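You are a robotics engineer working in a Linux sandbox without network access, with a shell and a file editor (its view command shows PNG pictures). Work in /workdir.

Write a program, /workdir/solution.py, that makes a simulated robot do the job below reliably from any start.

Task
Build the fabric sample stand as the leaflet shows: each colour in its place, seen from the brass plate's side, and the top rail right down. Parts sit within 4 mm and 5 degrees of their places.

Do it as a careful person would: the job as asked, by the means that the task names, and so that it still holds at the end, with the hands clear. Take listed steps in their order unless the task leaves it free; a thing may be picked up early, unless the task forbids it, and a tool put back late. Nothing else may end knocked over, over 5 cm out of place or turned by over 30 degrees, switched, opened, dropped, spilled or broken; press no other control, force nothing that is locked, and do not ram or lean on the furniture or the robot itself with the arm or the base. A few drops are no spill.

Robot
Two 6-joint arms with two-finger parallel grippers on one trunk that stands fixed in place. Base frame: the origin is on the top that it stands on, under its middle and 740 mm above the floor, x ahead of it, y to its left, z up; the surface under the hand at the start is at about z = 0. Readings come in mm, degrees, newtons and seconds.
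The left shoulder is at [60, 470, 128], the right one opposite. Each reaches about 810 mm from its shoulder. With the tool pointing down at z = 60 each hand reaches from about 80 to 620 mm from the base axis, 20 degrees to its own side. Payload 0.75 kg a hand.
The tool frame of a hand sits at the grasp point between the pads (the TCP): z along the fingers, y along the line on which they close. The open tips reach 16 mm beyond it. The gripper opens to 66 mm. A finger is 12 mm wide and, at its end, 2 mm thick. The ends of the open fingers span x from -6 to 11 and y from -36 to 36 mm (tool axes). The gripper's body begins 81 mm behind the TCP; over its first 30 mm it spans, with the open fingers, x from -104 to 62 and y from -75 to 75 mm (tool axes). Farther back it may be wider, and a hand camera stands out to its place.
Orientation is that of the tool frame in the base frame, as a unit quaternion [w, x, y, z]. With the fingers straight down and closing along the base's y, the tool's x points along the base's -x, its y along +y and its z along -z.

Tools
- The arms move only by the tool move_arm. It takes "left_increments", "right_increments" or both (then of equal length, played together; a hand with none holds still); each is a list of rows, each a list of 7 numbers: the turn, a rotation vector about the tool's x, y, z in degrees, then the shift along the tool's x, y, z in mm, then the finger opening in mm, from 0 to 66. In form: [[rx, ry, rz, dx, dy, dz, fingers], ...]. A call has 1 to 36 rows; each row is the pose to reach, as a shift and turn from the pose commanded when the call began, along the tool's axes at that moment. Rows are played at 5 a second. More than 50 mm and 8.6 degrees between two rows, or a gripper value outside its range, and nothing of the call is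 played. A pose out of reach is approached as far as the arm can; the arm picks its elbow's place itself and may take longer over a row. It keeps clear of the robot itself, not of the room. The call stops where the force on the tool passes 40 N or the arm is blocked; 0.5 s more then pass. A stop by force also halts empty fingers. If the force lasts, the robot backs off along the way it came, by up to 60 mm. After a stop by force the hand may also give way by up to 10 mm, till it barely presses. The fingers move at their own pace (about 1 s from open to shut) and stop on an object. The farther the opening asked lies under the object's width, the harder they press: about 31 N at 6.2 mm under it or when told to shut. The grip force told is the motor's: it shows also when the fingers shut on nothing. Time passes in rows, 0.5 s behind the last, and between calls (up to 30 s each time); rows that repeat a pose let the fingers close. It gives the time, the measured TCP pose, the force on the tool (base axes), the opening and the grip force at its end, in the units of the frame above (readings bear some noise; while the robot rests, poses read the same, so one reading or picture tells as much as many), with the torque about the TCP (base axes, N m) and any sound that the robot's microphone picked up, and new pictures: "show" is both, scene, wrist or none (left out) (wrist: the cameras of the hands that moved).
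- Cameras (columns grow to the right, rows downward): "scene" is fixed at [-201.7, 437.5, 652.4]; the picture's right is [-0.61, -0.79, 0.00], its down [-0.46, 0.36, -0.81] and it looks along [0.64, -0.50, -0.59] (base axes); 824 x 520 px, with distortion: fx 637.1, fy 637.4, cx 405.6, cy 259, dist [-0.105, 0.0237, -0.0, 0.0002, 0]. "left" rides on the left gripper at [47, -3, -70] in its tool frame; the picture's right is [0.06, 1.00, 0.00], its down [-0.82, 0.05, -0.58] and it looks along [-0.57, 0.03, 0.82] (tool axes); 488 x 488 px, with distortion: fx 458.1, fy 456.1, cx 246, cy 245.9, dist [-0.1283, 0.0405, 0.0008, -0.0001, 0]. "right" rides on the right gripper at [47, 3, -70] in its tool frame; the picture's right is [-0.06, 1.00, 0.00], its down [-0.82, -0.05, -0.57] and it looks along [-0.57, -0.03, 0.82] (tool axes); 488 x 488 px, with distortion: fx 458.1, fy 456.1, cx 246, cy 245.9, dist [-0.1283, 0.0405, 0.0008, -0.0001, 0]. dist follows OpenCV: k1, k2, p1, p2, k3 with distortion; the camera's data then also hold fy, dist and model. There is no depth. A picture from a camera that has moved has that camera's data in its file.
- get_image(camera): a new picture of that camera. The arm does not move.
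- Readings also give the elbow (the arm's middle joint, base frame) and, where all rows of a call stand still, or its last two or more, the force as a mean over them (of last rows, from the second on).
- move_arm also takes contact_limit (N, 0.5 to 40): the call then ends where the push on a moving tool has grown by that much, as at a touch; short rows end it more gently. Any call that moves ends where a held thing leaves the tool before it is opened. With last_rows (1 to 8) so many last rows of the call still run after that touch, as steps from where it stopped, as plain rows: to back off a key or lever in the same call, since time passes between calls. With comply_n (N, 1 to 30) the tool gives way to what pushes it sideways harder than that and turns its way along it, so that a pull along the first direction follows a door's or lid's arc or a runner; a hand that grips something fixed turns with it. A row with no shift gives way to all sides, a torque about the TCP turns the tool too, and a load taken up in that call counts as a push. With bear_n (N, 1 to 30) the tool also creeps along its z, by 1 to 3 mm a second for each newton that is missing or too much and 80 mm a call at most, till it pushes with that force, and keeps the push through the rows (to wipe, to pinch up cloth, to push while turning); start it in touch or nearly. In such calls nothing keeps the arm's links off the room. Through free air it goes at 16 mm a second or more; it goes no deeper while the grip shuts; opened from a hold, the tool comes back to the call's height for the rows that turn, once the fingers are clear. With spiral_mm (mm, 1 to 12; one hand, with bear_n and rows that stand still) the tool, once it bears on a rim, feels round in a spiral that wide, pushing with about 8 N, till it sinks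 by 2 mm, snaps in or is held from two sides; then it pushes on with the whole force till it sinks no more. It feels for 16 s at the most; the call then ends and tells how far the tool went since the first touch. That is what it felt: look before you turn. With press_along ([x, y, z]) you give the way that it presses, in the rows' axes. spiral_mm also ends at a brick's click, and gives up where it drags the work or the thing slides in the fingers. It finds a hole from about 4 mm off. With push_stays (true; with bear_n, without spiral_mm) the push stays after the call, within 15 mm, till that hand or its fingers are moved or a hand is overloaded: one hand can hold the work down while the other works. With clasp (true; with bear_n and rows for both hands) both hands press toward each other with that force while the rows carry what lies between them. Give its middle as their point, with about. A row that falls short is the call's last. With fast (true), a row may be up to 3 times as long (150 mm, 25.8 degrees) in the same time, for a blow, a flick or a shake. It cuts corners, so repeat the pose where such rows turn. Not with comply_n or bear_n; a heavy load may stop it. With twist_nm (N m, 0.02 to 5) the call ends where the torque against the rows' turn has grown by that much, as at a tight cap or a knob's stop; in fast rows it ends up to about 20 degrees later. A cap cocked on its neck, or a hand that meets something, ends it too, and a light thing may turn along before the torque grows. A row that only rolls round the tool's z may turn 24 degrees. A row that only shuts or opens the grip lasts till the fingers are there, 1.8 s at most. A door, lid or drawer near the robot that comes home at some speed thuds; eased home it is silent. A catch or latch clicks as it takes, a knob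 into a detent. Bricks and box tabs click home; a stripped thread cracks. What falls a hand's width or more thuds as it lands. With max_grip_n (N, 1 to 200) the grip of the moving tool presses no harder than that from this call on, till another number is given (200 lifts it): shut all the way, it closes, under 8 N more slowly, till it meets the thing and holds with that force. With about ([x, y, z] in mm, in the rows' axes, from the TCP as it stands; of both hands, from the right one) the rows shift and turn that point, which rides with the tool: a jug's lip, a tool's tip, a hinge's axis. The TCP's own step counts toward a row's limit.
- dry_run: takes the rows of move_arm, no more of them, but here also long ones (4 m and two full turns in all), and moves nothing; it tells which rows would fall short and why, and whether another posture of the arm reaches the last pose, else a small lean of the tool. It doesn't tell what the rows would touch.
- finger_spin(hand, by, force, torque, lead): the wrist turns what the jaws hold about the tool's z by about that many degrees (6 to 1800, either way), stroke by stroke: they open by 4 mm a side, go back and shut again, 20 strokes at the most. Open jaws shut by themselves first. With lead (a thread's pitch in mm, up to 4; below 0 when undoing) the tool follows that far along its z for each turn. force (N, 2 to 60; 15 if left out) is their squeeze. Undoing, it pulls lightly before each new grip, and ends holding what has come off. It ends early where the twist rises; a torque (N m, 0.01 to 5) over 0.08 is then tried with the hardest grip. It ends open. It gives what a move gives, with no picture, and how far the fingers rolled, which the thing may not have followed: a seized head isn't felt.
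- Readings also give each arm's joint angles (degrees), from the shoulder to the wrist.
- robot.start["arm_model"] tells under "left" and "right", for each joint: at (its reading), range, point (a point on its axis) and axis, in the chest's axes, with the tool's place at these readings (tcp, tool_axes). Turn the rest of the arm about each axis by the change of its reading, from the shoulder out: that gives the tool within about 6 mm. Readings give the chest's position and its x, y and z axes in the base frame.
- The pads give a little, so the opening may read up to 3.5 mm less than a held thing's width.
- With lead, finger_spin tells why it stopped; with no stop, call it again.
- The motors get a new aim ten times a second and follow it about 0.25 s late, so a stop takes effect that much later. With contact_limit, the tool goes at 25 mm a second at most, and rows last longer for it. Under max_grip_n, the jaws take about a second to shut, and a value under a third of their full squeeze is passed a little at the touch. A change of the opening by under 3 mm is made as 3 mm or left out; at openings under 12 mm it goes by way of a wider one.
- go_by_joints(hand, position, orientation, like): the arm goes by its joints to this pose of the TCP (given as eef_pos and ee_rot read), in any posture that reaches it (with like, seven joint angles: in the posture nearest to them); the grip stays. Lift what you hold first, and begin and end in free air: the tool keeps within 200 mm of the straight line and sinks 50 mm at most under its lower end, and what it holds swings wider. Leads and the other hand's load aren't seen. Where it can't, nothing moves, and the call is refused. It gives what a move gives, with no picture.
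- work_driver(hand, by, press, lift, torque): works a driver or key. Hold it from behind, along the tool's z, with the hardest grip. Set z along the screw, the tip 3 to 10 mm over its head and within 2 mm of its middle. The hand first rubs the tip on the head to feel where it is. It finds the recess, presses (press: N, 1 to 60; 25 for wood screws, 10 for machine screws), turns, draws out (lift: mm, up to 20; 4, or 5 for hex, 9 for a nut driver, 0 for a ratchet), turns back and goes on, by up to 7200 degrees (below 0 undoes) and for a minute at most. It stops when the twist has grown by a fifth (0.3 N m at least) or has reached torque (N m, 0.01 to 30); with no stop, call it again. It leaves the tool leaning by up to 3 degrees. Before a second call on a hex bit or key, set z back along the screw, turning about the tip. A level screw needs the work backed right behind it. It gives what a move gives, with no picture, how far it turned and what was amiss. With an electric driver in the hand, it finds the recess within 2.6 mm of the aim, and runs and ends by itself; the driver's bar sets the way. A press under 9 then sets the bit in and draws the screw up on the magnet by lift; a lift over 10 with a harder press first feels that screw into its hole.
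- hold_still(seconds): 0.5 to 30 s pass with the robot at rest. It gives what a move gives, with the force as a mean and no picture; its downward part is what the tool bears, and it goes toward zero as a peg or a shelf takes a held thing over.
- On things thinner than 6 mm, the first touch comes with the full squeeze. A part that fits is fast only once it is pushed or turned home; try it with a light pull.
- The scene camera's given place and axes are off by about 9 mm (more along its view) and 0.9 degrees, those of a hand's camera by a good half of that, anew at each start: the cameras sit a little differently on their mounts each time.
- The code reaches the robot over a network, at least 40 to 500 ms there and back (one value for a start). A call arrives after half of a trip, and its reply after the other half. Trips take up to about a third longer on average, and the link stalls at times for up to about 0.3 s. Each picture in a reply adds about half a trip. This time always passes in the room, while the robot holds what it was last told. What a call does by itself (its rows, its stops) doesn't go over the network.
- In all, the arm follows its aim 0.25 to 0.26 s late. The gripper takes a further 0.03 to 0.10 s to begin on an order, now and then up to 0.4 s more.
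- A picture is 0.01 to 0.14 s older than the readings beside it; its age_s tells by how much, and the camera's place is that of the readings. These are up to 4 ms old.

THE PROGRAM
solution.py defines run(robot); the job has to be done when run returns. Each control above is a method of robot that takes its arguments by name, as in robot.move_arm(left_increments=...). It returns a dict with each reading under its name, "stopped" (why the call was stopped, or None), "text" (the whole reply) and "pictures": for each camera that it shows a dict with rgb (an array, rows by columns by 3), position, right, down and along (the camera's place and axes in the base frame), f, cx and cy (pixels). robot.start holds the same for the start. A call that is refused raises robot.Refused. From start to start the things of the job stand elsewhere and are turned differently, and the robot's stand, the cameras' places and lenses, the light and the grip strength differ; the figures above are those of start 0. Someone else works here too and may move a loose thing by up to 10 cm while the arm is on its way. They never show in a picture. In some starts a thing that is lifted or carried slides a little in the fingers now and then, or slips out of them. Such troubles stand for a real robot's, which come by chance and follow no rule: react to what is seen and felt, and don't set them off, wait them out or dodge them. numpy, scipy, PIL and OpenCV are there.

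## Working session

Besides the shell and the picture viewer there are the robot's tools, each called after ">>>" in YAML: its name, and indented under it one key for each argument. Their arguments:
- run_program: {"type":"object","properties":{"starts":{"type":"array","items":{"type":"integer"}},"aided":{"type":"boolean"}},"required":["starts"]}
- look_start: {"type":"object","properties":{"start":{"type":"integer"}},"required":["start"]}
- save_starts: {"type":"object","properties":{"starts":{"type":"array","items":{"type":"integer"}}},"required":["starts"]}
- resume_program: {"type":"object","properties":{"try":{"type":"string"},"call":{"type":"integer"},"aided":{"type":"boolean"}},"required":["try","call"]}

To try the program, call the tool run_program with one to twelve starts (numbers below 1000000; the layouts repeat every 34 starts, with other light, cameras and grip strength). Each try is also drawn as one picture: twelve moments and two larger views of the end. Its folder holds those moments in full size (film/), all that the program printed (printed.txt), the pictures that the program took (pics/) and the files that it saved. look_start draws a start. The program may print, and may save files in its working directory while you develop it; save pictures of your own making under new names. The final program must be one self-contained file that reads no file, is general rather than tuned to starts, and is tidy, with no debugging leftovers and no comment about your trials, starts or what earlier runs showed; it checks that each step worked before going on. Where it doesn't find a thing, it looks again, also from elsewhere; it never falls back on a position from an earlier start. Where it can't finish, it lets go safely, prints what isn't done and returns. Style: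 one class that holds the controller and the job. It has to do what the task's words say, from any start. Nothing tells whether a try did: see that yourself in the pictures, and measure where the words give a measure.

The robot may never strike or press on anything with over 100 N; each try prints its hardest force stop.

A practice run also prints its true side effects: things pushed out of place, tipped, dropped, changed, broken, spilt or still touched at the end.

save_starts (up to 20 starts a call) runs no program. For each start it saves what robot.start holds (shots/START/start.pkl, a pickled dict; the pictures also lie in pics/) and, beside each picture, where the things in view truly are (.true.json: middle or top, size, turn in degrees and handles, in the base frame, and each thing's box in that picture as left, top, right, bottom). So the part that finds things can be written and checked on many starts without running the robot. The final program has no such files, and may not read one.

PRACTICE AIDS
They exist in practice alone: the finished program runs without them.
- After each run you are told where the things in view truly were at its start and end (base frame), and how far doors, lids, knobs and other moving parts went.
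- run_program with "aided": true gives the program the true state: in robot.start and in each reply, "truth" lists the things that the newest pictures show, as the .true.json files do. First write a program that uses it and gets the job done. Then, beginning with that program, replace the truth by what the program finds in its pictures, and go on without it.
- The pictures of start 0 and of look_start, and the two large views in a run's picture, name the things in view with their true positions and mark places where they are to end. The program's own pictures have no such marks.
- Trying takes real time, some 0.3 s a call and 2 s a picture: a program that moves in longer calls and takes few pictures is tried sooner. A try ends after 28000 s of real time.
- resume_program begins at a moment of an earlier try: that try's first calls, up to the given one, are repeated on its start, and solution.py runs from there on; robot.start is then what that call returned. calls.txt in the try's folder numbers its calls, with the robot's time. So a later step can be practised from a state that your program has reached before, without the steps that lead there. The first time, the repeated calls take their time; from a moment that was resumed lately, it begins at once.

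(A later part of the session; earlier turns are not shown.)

```bash
cd /workdir && cat src/a_head.py
```

```text
"""Builds the fabric sample stand: five posts, two rows of tiles and the top rail.

Lengths are in mm and angles in degrees; a pose is a 4 x 4 matrix. The program keeps a model
of the scene as a tree of poses (arms, hand cameras, parts). A Kalman filter fits the edges of
that model to the hand cameras' pictures, which locates the parts and calibrates the arms.
"""
import contextlib
import itertools
import math
from types import SimpleNamespace

import cv2
import numpy as np
from numpy.linalg import inv, norm
from scipy.linalg import block_diag
from scipy.optimize import linear_sum_assignment
from scipy.spatial import ConvexHull
from scipy.spatial.transform import Rotation

# The arms: shoulder place, link lengths, and the joint ranges that the program uses.
SIDE = {"left": 1, "right": -1}
OTHER = {"left": "right", "right": "left"}
SHOULDER = (60.0, 470.0, 128.0)
UPPER_ARM, FOREARM, HAND = (59.55, 300.0), 300.0, 199.7
REACH = 592.0
LOWEST = np.array([-170, -95, 15, -165, 8, -168])
HIGHEST = np.array([170, 65, 170, 165, 122, 168])

# How far each joint's command must lie from where the joint is to stop, coming from above or from below.
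# The shoulder's lead also grows with the lever of the arm's weight.
LEADS = np.array([(-0.12, -0.6, -0.8, -0.15, -0.3, -0.15), (0.1, 0.25, 0.1, 0.2, 0.08, 0.15)])
LEVER_LEADS = np.array([(0, -1.65, 0, 0, 0, 0), (0, -0.35, 0, 0, 0, 0)])
OPEN = 66.0

# The leaflet: the colours from left to right as seen from the brass plate, bottom row first.
ROWS = (("yellow", "teal", "red", "black"), ("blue", "white", "green", "pink"))
PITCH = 68.0
RACK_PITCH = 48.0
BASE_TOP = 34.0
SOCKET_FLOOR = 12.0
POST_HEIGHT = 146.0
TILE_SIDE = 57.0
RAIL_POCKET = 9.5

# The attempts to bring a part in: the two directions from which it is watched, and how far aside it is aimed.
ATTEMPTS = ((10, 58, 0, 0), (58, 10, 0, 0), (15, 50, -1.2, 0), (50, 0, 1.2, 0), (25, 65, 0, 1.2), (58, 10, 0, -1.2))

# Colours relative to the table's wood, as logarithms of red, green and blue.
TINT = {
    "base": (-0.33, -0.43, -0.39), "rail": (-0.33, -0.43, -0.39), "post": (0.15, 0.1, 0.05),
    "post rack": (0.07, 0.14, 0.29), "tile rack": (0.07, 0.14, 0.29),
    "yellow": (-0.02, -0.06, -0.68), "teal": (-0.9, -0.38, -0.16), "red": (-0.19, -0.71, -0.67),
    "black": (-0.82, -0.73, -0.52), "blue": (-0.8, -0.49, 0.11), "white": (0.13, 0.22, 0.4),
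    "green": (-0.66, -0.35, -0.6), "pink": (-0.02, -0.23, -0.02),
}


def shift(x=0.0, y=0.0, z=0.0):
    pose = np.eye(4)
    pose[:3, 3] = x, y, z
    return pose


def turn(axis, degrees):
    """The pose turned about axis 0, 1 or 2."""
    c, s = math.cos(math.radians(degrees)), math.sin(math.radians(degrees))
    i, j = (axis + 1) % 3, (axis + 2) % 3
    pose = np.eye(4)
    pose[i, i], pose[i, j], pose[j, i], pose[j, j] = c, -s, s, c
    return pose


def down(heading=0.0, lean=0.0):
    """The tool pointing down and leaning toward this heading, with its camera on the low side."""
    return turn(2, heading) @ turn(1, 180 - lean)


def frame(six):
    """The pose with this shift and rotation vector."""
    pose = shift(*six[:3])
    pose[:3, :3] = cv2.Rodrigues(np.radians(np.asarray(six[3:], float)))[0]
    return pose


def coords(pose):
    """The shift and rotation vector of a pose."""
    return np.r_[pose[:3, 3], Rotation.from_matrix(pose[:3, :3]).as_rotvec(degrees=True)]


def put(pose, points):
    return points @ pose[:3, :3].T + pose[:3, 3]


def unit(vectors):
    return vectors / np.maximum(norm(vectors, axis=-1, keepdims=True), 1e-9)


def slope(function, at, step=1e-3):
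    value = function(at)
    return np.stack([(function(at + d) - value) / step for d in np.eye(len(at)) * step], -1)


def links(hand, q):
    """The frames of the six joints, the last of them at the grasp point."""
    s = -SIDE[hand]
    waist = shift(*np.multiply(SHOULDER, (1, -s, 1))) @ turn(2, s * q[0])
    shoulder = waist @ turn(1, q[1])
    elbow = shoulder @ shift(UPPER_ARM[0], 0, UPPER_ARM[1]) @ turn(1, q[2])
    forearm = elbow @ shift(z=FOREARM) @ turn(2, s * q[3])
    wrist = forearm @ turn(1, q[4])
    return waist, shoulder, elbow, forearm, wrist, wrist @ shift(z=HAND) @ turn(2, s * q[5])


def forward(hand, q):
    return links(hand, q)[5]


def inverse(hand, pose, reach=REACH):
    """The joint angles for a tool pose, or None if it is out of range."""
    s = -SIDE[hand]
    wrist = pose[:3, 3] - HAND * pose[:3, 2] - np.multiply(SHOULDER, (1, -s, 1))
    far, upper = norm(wrist), math.hypot(*UPPER_ARM)
    if not 120 < far < reach:
        return None
    bend = math.degrees(math.atan2(*UPPER_ARM))
    heading = math.degrees(math.atan2(wrist[1], wrist[0]))
    q1 = math.degrees(math.atan2(math.hypot(*wrist[:2]), wrist[2])
                      - math.acos((upper ** 2 + far ** 2 - FOREARM ** 2) / (2 * upper * far))) - bend
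    q2 = 180 + bend - math.degrees(math.acos((upper ** 2 + FOREARM ** 2 - far ** 2) / (2 * upper * FOREARM)))
    r = (turn(2, heading) @ turn(1, q1 + q2))[:3, :3].T @ pose[:3, :3]
    q3, q5 = s * np.degrees(np.arctan2((r[1, 2], r[2, 1]), (r[0, 2], -r[2, 0])))
    q = np.array([s * heading, q1, q2, q3, math.degrees(math.acos(np.clip(r[2, 2], -1, 1))), q5])
    return q if (q > LOWEST).all() and (q < HIGHEST).all() else None


def slab(x, y, z):
    """The corners of a box; each argument is a range, a half width, or for z a single height."""
    spans = [v if np.ndim(v) else (-v, v) for v in (x, y)]
    return np.array(list(itertools.product(*spans, np.atleast_1d(z))), float)


def drum(radius, z):
    """The corners of an upright eight-sided prism."""
    return np.array([put(turn(2, angle), np.array([radius, 0, h])) for angle in np.arange(22.5, 360, 45) for h in z])


def mirrored(corners, axis):
    return [corners, corners * np.where(np.arange(3) == axis, -1, 1)]


def solid(pieces, rounding=0.0, step=2.0):
    """A shape made of convex pieces: their planes, and samples along its outward edges."""
    planes, edges = [], []
    for corners in pieces:
        faces = np.unique(ConvexHull(corners).equations.round(5), axis=0)
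        planes.append(faces)
        on = np.abs(corners @ faces[:, :3].T + faces[:, 3]) < 0.01
        for i, j in itertools.combinations(range(len(faces)), 2):
            ends = corners[on[:, i] & on[:, j]]
            if len(ends) > 1:
                along = unit(np.cross(faces[i, :3], faces[j, :3]))
                a, b = ends[np.argsort(ends @ along)[[0, -1]]]
                count = max(1, round(norm(b - a) / step))
                edges += [(a + (b - a) * (k + 0.5) / count, along, faces[i, :3], faces[j, :3]) for k in range(count)]
    most = max(map(len, planes))
    planes = np.array([np.pad(p, ((0, most - len(p)), (0, 0)), "edge") for p in planes])
    points, along, one, two = np.swapaxes(edges, 0, 1)
    cos = (one * two).sum(1, keepdims=True)
    bare = np.ones(len(points), bool)
    for a, b in ((one, two), (two, one)):
        bare &= clearance(planes, points + 0.2 * a - 0.3 * unit(b - cos * a)) > 0
    planes[..., 3] -= rounding
    corners = np.vstack(pieces)
    skin = np.vstack([corners, (points + rounding * (one + two))[bare][::math.ceil(8 / step)]])
    low, high = corners.min(0) - rounding, corners.max(0) + rounding
    return SimpleNamespace(planes=planes, points=points[bare], along=along[bare], step=step, rounding=rounding,
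                           faces=np.stack([one, two], 1)[bare], sharp=cos[bare, 0] < 0.5, skin=skin,
                           low=low, high=high, box=slab(*np.c_[low, high]))


def clearance(planes, points):
    """About how far each point lies outside a shape; below zero inside it."""
    return (planes[..., :3] @ points.T + planes[..., 3:]).max(1).min(0)


def shadowed(planes, points, eye, slack):
    """Whether the shape, grown by slack, lies between each point and the eye."""
    near = planes[..., :3] @ points.T + planes[..., 3:] - slack
    drop = near - (planes[..., :3] @ eye + planes[..., 3] - slack)[..., None]
    cross = near / np.where(np.abs(drop) < 1e-9, 1e-9, drop)
    enter = np.where(drop > -1e-9, cross, 0).max(1).clip(0)
    leave = np.where(drop > -1e-9, 1, cross).min(1).clip(None, 1)
    return (enter < leave).any(0)


def camera_pose(picture):
    pose = shift(*picture["position"])
    pose[:3, :3] = Rotation.from_matrix(np.c_[picture["right"], picture["down"], picture["along"]]).as_matrix()
    return pose


def project(view, points):
    """The pixels of points that are given in the camera's frame."""
    k1, k2, p1, p2 = view.dist[:4]
    depth = np.maximum(points[..., 2], 1)
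    x, y = points[..., 0] / depth, points[..., 1] / depth
    r = np.minimum(x * x + y * y, 1.5)
    gain = 1 + k1 * r + k2 * r * r
    return np.stack([x * gain + 2 * p1 * x * y + p2 * (r + 2 * x * x),
                     y * gain + 2 * p2 * x * y + p1 * (r + 2 * y * y)], -1) * view.focus + view.centre


def pick(image, pixels, *layer):
    """The image's values at these pixels; outside of it, those of its border."""
    rows, columns = image.shape[len(layer):][:2]
    index = (pixels + 0.5).astype(int)
    return image[(*layer, index[..., 1].clip(0, rows - 1), index[..., 0].clip(0, columns - 1))]


def edge_gaps(view, pixels, normals):
    """How far each pixel lies from a strong edge that runs across its normal."""
    return pick(view.gaps, pixels, np.round(np.arctan2(normals[..., 1], normals[..., 0]) * 8 / np.pi).astype(int) % 8)


def shades(logs):
    """Brightness and two weighted colour differences from logarithms of red, green and blue."""
    return np.asarray(logs, np.float32) @ np.float32([[1 / 3, 3, 0], [1 / 3, -3, 2], [1 / 3, 0, -2]])


def separation(movers, poses, fixed, far=40.0):
    """For each pose of some moving shapes, their least distance from fixed shapes."""
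    least = np.full(len(poses), float(far))
    for shape, local in movers:
        places = poses @ local
        for other, pose in fixed:
            into = inv(pose) @ places
            centres = into[:, :3, :3] @ (shape.low + shape.high) / 2 + into[:, :3, 3]
            apart = norm(np.maximum(other.low - centres, centres - other.high).clip(0), axis=1)
            near = np.flatnonzero(apart < norm(shape.high - shape.low) / 2 + far)
            for probe, body, moves in ((shape, other, into[near]), (other, shape, inv(into[near]))):
                points = probe.skin @ moves[:, :3, :3].transpose(0, 2, 1) + moves[:, None, :3, 3]
                index = np.nonzero(((points > body.low - far) & (points < body.high + far)).all(-1))
                np.minimum.at(least, near[index[0]], clearance(body.planes, points[index]))
    return least


def make_shapes():
    """The parts stand on z = 0 with their row along y; the hand's pieces are in tool axes."""
    ribs = [-170, *np.add.outer(PITCH * np.arange(-2, 3), (-10.4, 10.4)).ravel(), 170]
    base = mirrored(slab((11.4, 50), 170, (0, BASE_TOP)), 0)
    base += [slab(11.4, span, (SOCKET_FLOOR, BASE_TOP)) for span in np.reshape(ribs, (-1, 2))]
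    base += [slab(11.4, 170, (0, SOCKET_FLOOR))]
    flange = np.vstack([slab((6.5, 11), 10, (21, POST_HEIGHT - 4)), slab((8.5, 10), 8.8, POST_HEIGHT)])
    web = np.vstack([slab(7, 5, (21, POST_HEIGHT - 6)), slab(7, 3, POST_HEIGHT)])
    foot = np.vstack([slab(11, 10, (2, 21)), slab(10, 9, 0)])
    finger = np.vstack([slab((-4, 6), (0, 2), 16), slab((-26, 26), (4, 25), -44), slab(21, (7, 27), -81)])
    palm = [slab((-27, 23), 75, (-102, -81)), slab((-38, 30), 32, (-230, -102)), slab((23, 60), 13, (-88, -64)),
            slab((-110, -27), 25, (-140, -90))]
    leaflet = np.vstack([slab((190, 390), (-300, 135), 0), slab((320, 390), (-300, 135), 270)])
    bystanders = np.vstack([slab((-100, 375), (540, 900), (0, 50)), slab((-100, 375), (640, 900), 160)])
    walls = [slab((375, 400), 900, (0, 900)), slab((-600, 400), (-690, -665), (0, 900))]
    mounts = [drum(radius, z) + (SHOULDER[0], side * SHOULDER[1], 0)
              for radius, z in ((114, (0, 12)), (70, (0, 150))) for side in (1, -1)]
    return {
        "base": solid(base),
        "post": solid([*mirrored(flange, 0), web, foot]),
        "tile": solid([slab(3.2, TILE_SIDE / 2 - 2.8, (2.8, TILE_SIDE - 2.8))], rounding=2.8),
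        "rail": solid([slab(16.5, 152.5, (0.5, 19.5))], rounding=0.5),
        "post rack": solid([slab(30, 120, (0, 28))]),
        "tile rack": solid([slab(95, 39, (0, 20))]),
        "finger": solid([finger], step=5),
        "palm": solid(palm, step=10),
        "link": solid([slab(42, 42, (-30, FOREARM + 30))], step=25),
        "robot": solid([slab(55, 55, (0, 900)), *mounts], step=40),
        "backdrop": solid([leaflet, bystanders, *walls], step=20),
        "table": solid([slab(1500, 1500, (-500, -2.5))], step=3000),
    }


def make_grips():
    """The ways to hold each kind of part: the tool's pose in its frame, its width there, and a cost."""
    def grip(tool, width, cost):
        return SimpleNamespace(tool=tool, width=width, cost=cost)

    post = [grip(shift(z=POST_HEIGHT - 18) @ down(heading, lean) @ shift(z=-back), 22 if heading % 180 else 20,
                 abs(lean - 20) / 150 + back / 20 + (0 if heading % 180 else 0.2))
            for heading, lean, back in itertools.product((0, 90, 180, 270), (-45, 0, 15, 25, 35, 45, 60), (0, 8))
            if heading % 180 or abs(lean) > 30]
    post += [grip(shift(z=height) @ down(heading, lean) @ shift(z=-15), 22 if heading % 180 else 20,
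                  1.2 + abs(height - 100) / 100)
             for heading, lean, height in itertools.product((0, 90, 180, 270), (-90, 90), (10, 45, 80, 115, 134))]
    tile = [grip(turn(2, heading) @ shift(-back, 0, TILE_SIDE - deep) @ down(0, lean), 12, lean / 200 + cost)
            for heading, lean, (back, deep, cost) in itertools.product(
                (90, 270), (0, 10, 20, 30, 40), ((0, 8, 0), (6, 8, 0.06), (16, 2, 0.6)))]
    tile += [grip(shift(z=TILE_SIDE - 24) @ down(heading, lean) @ shift(z=-back), TILE_SIDE, 1)
             for heading, (lean, back) in itertools.product((0, 180), ((55, 12), (65, 12), (90, 13), (-90, 13)))]
    rail = [grip(shift(0, along, 21) @ down(heading, lean), 34, lean / 100 + abs(along) / 50)
            for heading, lean, along in itertools.product((90, 270), (0, 10, 20, 30), (0, -60, 60, -115, 115))]
    return {"post": post, "tile": tile, "rail": rail}


def make_rests(kind):
    """The poses in which a thing can come to rest on the table."""
    if kind == "post":
        return [np.eye(4)] + [turn(2, yaw) @ shift(-POST_HEIGHT / 2, 0, height) @ turn(1, 90) @ turn(2, roll)
                              for yaw in (0, 180) for roll, height in ((0, 11), (90, 10))]
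    return [np.eye(4)] + [shift(-TILE_SIDE / 2, 0, 6) @ turn(1, 90)] * (kind == "tile")


def make_seat(parent, local, rim=0.0, fall=0.0, cost=0.0):
    """A place for a part, which enters it at the height of the rim and may slide down the last of the fall."""
    return SimpleNamespace(parent=parent, local=local, rim=rim, fall=fall, cost=cost)


def both_ways(seat):
    return seat, make_seat(seat.parent, seat.local @ turn(2, 180), seat.rim, seat.fall, seat.cost + 0.6)


def backed_off(tool):
    return shift(z=15) @ tool @ shift(z=-45)
```

```bash
cd /workdir && cat src/b_model.py src/e_survey.py; cat dev/tl.py dev/anom.py dev/s9.py dev/mk.sh
```

```text
class StandBuilder:
    """The controller and the job."""

    def __init__(self, robot):
        self.robot, self.mishaps = robot, (InterruptedError, robot.Refused)
        self.random = np.random.default_rng(0)
        self.shapes, self.grips = make_shapes(), make_grips()
        self.nodes, self.arms = {}, {}
        self.state, self.spread = np.zeros(0), np.zeros((0, 0))
        for hand in SIDE:
            picture = robot.start["pictures"][hand]
            lens = SimpleNamespace(eye=hand + " eye", dist=picture["dist"], size=np.array(picture["rgb"].shape[1::-1]),
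                                   focus=np.array([picture["f"], picture["fy"]]),
                                   centre=np.array([picture["cx"], picture["cy"]]))
            self.arms[hand] = SimpleNamespace(q=None, aim=None, gap=OPEN, opening=OPEN, lens=lens, synced=False,
                                              leads=LEADS.copy(), way=np.ones(6, int), grip=None)
            self.attach(hand + " arm", None, None, (1, 1, 1, 2.5, 2, 3.5))
            self.attach(hand + " posture", hand + " arm", np.eye(4), np.zeros(6))
            self.attach(hand, hand + " posture", np.eye(4), np.zeros(6))
        self.read(robot.start)
        for hand in SIDE:
            mount = inv(self.pose(hand)) @ camera_pose(robot.start["pictures"][hand])
            self.attach(hand + " eye", hand, mount, (5, 5, 7, 0.5, 0.5, 0.5))

    # ------------------------------------------------------------------ the model of the scene

    def attach(self, name, parent, local, sigma, kind=None):
        """Puts a thing into the model, or anew: at a pose in its parent's frame, this uncertain."""
        if name not in self.nodes:
            self.nodes[name] = SimpleNamespace(slot=slice(len(self.state), len(self.state) + 6), kind=kind,
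                                               tint=shades(TINT.get(kind, (0, 0, 0))))
            self.state, self.spread = np.r_[self.state, np.zeros(6)], block_diag(self.spread, np.zeros((6, 6)))
        node = self.nodes[name]
        node.parent, node.local = parent, local
        self.state[node.slot] = self.spread[node.slot] = self.spread[:, node.slot] = 0
        self.spread[node.slot, node.slot] = np.diag(np.square(sigma))

    def forget(self, name, kind=None):
        """Marks a thing as not found yet."""
        self.attach(name, None, shift(z=-999), np.zeros(6), kind)

    def loosen(self, name, sigma, axes=None):
        """Adds to the uncertainty of a thing's pose, along its own axes or those of the given pose."""
        offset = np.eye(4) if axes is None else inv(axes) @ self.pose(name)
        rates = slope(lambda six: coords(inv(offset) @ frame(six) @ offset), np.zeros(6)) * sigma
        slot = self.nodes[name].slot
        self.spread[slot, slot] += rates @ rates.T

    def nudge(self, name, move):
        """Moves a thing in the model, along its own axes."""
        node = self.nodes[name]
        estimate = frame(self.state[node.slot])
        node.local = node.local @ estimate @ move @ inv(estimate)

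    def pose(self, name):
        """The estimated pose of a thing in the base frame."""
        if name is None:
            return np.eye(4)
        node = self.nodes[name]
        if node.local is None:
            hand = name.split()[0]
            return forward(hand, self.joints(hand))
        return self.pose(node.parent) @ node.local @ frame(self.state[node.slot])

    def twists(self, name):
        """How each entry of the state moves a thing: velocity at the origin, and spin."""
        if name is None:
            return np.zeros((6, len(self.state)))
        node = self.nodes[name]
        result = self.twists(node.parent)
        if node.local is None:
            hand = name.split()[0]
            joints = np.array(links(hand, self.joints(hand)))
            axes = np.where(np.array([1, 0, 0, 1, 0, 1])[:, None], -SIDE[hand] * joints[:, :3, 2], joints[:, :3, 1])
            spins = np.radians(axes)
            result[:, node.slot] = np.c_[np.cross(joints[:, :3, 3], spins), spins].T
        else:
            pose = self.pose(name)
            axes, spins = pose[:3, :3].T, np.radians(pose[:3, :3].T)
            result[:, node.slot] = np.block([[axes, 0 * axes], [np.cross(pose[:3, 3], spins), spins]]).T
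        return result

    def joints(self, hand):
        """The estimated true joint angles."""
        return self.arms[hand].q + self.state[self.nodes[hand + " arm"].slot]

    def hand_bodies(self, pose, opening):
        finger = self.shapes["finger"]
        sides = [np.diag([1, side, 1, 1]) @ shift(y=opening / 2) for side in (1, -1)]
        return [(self.shapes["palm"], pose)] + [(finger, pose @ side) for side in sides]

    def parts(self):
        return [name for name, node in self.nodes.items() if node.kind]

    def shape(self, name):
        return self.shapes[self.nodes[name].kind]

    def read(self, reply):
        """Takes in a reply. The readings of the tool and its camera sharpen the joint angles."""
        for hand, arm in self.arms.items():
            tool = shift(*reply[hand + "_eef_pos"])
            tool[:3, :3] = Rotation.from_quat(np.roll(reply[hand + "_ee_rot"], -1)).as_matrix()
            weights = np.array([0.4, 0.4, 0.4, 1, 1, 1])
            if hand in reply.get("pictures", {}) and hand + " eye" in self.nodes:
                tool = camera_pose(reply["pictures"][hand]) @ inv(self.nodes[hand + " eye"].local)
                weights = np.array([0.4, 0.4, 0.4, 4, 4, 4])

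            def misfit(q):
                return coords(inv(tool) @ forward(hand, q)) * weights

            q = np.delete(reply[hand + "_joint angles"], 2)
            rates = slope(misfit, q)
            arm.q = q - np.linalg.solve(rates.T @ rates + np.eye(6), rates.T @ misfit(q))
            arm.opening = reply[hand + "_opening"]
            self.attach(hand, hand + " posture", np.eye(4), (0.15, 0.15, 0.15, 0.04, 0.04, 0.04))
        for hand, arm in self.arms.items():
            if arm.grip and arm.opening < arm.grip.width - 6:
                name = self.load(hand)
                self.attach(name, None, self.pose(name), np.zeros(6))
                arm.grip, arm.synced, self.arms[OTHER[hand]].synced = None, False, False
                raise InterruptedError(f"the {self.nodes[name].kind} slipped out of the fingers")
        return reply

    # ------------------------------------------------------------------ finding things

    def heading(self, hand, point):
        """The direction from the hand's shoulder to a point."""
        return math.degrees(math.atan2(point[1] - SIDE[hand] * SHOULDER[1], point[0] - SHOULDER[0]))

    def hands_near(self, point):
        return sorted(SIDE, key=lambda hand: -SIDE[hand] * point[1])

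    def family(self, name):
        """A thing and the parts that stand in it."""
        return [name] + [part for part in self.parts() if self.nodes[part].parent == name]

    def park(self, hand):
        return self.travel(hand, inverse(hand, shift(250, 380 * SIDE[hand], 290) @ down(-20 * SIDE[hand], 10)))

    def lay(self, name, pose, doubt):
        """Puts a thing on the model's table, this uncertain along it."""
        upright = np.abs(pose[2, :3]) > 0.7
        self.attach(name, None, pose, np.r_[np.where(upright, 0.4, doubt), np.where(upright, min(doubt, 4), 0.08)])

    def spot(self, view, name, around, yaws, doubt):
        """Seeks a thing on the table in one picture and moves it to its best match; tells how good that is."""
        node = self.nodes[name]
        best, outcome = 0.0, (node.parent, node.local, self.state.copy(), self.spread.copy())
        prior = outcome[2:]
        self.forget(name)
        fixed = self.kit(name)
        found = [entry for rest in make_rests(node.kind) for entry in self.sweep(view, name, rest, around, yaws)]
        for score, pose in found:
            self.state, self.spread = map(np.copy, prior)
            self.lay(name, pose, doubt)
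            shares = self.fit(view, self.family(name))
            merit = math.sqrt(score) * shares[name] ** (4 if len(shares) == 1 else 2)
            if merit > best and separation([(self.shape(name), np.eye(4))], self.pose(name)[None], fixed)[0] > -8:
                best, outcome = merit, (None, pose, self.state, self.spread)
        node.parent, node.local, self.state, self.spread = outcome
        return best

    def find(self, hand, name, spots, yaws, doubt=5.0):
        """Looks over these spots in turn till the thing is seen well. Returns that view, or None."""
        for place in spots:
            points = np.array([[*place, 0.0]])
            for centred in (False, True, True):
                view = self.look(hand, points, 430, self.heading(hand, points.mean(0)), 62, floor=215)
                merit = self.spot(view, name, points.mean(0), yaws, doubt) if view else 0
                if merit < 0.12:
                    break
                points = put(self.pose(name), self.shape(name).box)
                points = points[points[:, 2] > points[:, 2].mean()] + (0, 0, 1)
                points += 10 * unit(points - points.mean(0))
                if merit > 0.3 and (centred or self.visible(view, points).all()):
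                    return view
        return None

    def search(self, name, last):
        """Seeks a thing on the table around the pose where it last was. Returns the hand that saw it, or None."""
        spots = last[:2, 3] + np.array([(0, 0), (0, 150), (0, -150), (-130, 0), (130, 0)])
        for hand in self.hands_near(last[:3, 3]):
            self.park(OTHER[hand])
            if self.find(hand, name, spots, coords(last)[5] + np.arange(-90, 90, 4)):
                return hand
        return None

    def confirm(self, name, hand, times):
        """Whether a part is seen where the model has it, from so many of three vantages."""
        node, shape = self.nodes[name], self.shape(name)
        for left, swing, dip in ((3, 0, 35), (2, 25, 50), (1, -15, 22)):
            if not 0 < times <= left:
                break
            points = put(self.pose(name), slab(0, 0.6 * shape.high[1], np.multiply((0.4, 1), shape.high[2])))
            heading = -20 * SIDE[hand] if node.parent == "base" else self.heading(hand, points[0])
            points -= (shape.high[0] + 2) * turn(2, 0 if node.parent == "base" else heading)[:3, 0]
            view = self.look(hand, points, 260 + shape.high.max() / 1.2, heading - SIDE[hand] * swing, dip)
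            self.loosen(hand + " posture", (1, 1, 1, 0.15, 0.15, 0.15))
            if view and self.fit(view, self.family(node.parent or name))[name] > 0.65:
                off = norm((self.tint(view, name) - node.tint) * (0.3, 1, 1)) if node.kind == "tile" else 0
                times -= off < 0.25 + 0.3 * norm(node.tint[1:])
        return times == 0

    def calibrate(self, hand):
        """Views the base with the wrist in very different postures, which shows the joints' offsets."""
        side = SIDE[hand]
        for along, distance, swing, dip, roll in ((0, 400, 0, 58, 0), (30, 300, 40, 50, 45), (60, 290, -35, 68, -55),
                                                  (0, 300, 0, 32, 0), (40, 280, 45, 60, -60), (40, 330, 0, 75, 120)):
            points = put(self.pose("base"), np.array([[0, side * along + y, BASE_TOP + 1] for y in (-60, 0, 60)]))
            heading = self.heading(hand, points[1]) + side * swing
            view = self.look(hand, points, distance, heading, dip, side * roll, 190)
            if view:
                self.fit(view, ["base"], 0.6)

    def find_tiles(self, hand):
        """Finds the rack of tiles on this hand's side, and reads their colours."""
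        rack = hand + " rack"
        self.forget(rack, "tile rack")
        for k in range(4):
            slot = shift(RACK_PITCH * (k - 1.5), 0, 6)
            self.attach(f"{hand} tile {k}", rack, slot, (0.7, 1, 0.3, 0.3, 1, 1.5), "tile")
        spots = [(x, y * SIDE[hand]) for x, y in ((270, 270), (160, 270), (360, 320), (270, 150))]
        view = self.find(hand, rack, spots, range(-54, 55, 3))
        for name in self.family(rack)[1:] if view else ():
            self.nodes[name].tint = self.tint(view, name)
        return view

    def find_posts(self):
        self.forget("post rack", "post rack")
        for k in range(5):
            slot = shift(0, RACK_PITCH * (k - 2), 8)
            self.attach(f"post {k}", "post rack", slot, (0.6, 0.6, 0.3, 0.4, 0.4, 1.5), "post")
        return self.find("left", "post rack", [(490, 240), (480, 350), (480, 130)], range(-54, 55, 3))

    def find_rail(self):
        self.forget("rail", "rail")
        return self.find("right", "rail", [(440, -200), (440, -350), (420, -50)], range(-45, 46, 3))

    def survey(self):
        """Finds the base, calibrates both arms on it, and finds the racks and the rail."""
        self.forget("base", "base")
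        for hand in sorted(SIDE, key=lambda hand: SIDE[hand] * self.pose(hand)[1, 3]):
            self.park(hand)
        if not self.find("right", "base", [(320, -50), (300, -200), (300, 50)], range(-30, 31, 3), 25):
            return False
        for hand, find_rest in (("right", self.find_rail), ("left", self.find_posts)):
            self.calibrate(hand)
            if not (self.find_tiles(hand) and find_rest()):
                return False
            self.park(hand)
        return True
exec(open('dev/rv.py').read())
import re
def fix(b):
    for k,n in b.nodes.items():
        if not hasattr(n,'tint'): n.tint=getattr(b,'tints',{}).get(k,shades(TINT.get(n.kind,(0,0,0))))
def st(run,n):
    b=StandBuilder.__new__(StandBuilder); b.shapes=SH; b.grips=make_grips(); vars(b).update(pickle.load(open(f'runs/{run}/state_{n}.pkl','rb'))); fix(b); return b
def aim(b,v):
    e=b.pose(v.eye); return e[:3,3]-e[:3,2]*e[2,3]/e[2,2]
exec(open('dev/tl.py').read())
import glob,sys
for f in sorted(glob.glob(f'runs/{sys.argv[1]}_*/moves.pkl')):
    M=pickle.load(open(f,'rb'))
    for i,(h,q0,qg,q1,l,w,n) in enumerate(M):
        p=forward(h,qg); e=forward(h,q1)[:3,3]-p[:3,3]; dip=np.abs(np.delete(qg-q0,1)).max()<1e-6
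        if (norm(e)>float(sys.argv[2]) or np.abs(q1-qg).max()>1.5) and not dip: print(f[5:17],i,h,forward(h,q0)[:3,3].round(),p[:3,3].round(),e.round(1),(q1-qg).round(1),n)
def script(b):
    take=Dev.take
    def take2(s,hand,name,grip):
        z=s.pose(name)[2,3]; r=take(s,hand,name,grip)
        if r: s.view(hand); s.log('LIFTED',name,round(s.pose(name)[2,3]-z),s.tru(name))
        return r
    Dev.take=take2
    b.build()
#!/bin/bash
# usage: mk.sh script.py [run call]
cd /workdir; cat src/[a-z]_*.py > solution.py
if [ -n "$2" ]; then echo "RESUME='/workdir/runs/$2/state_$3.pkl'; CALL0=$3" >> solution.py; else echo "RESUME=None; CALL0=0" >> solution.py; fi
cat dev/harness.py $1 >> solution.py; python3 -m py_compile solution.py
```

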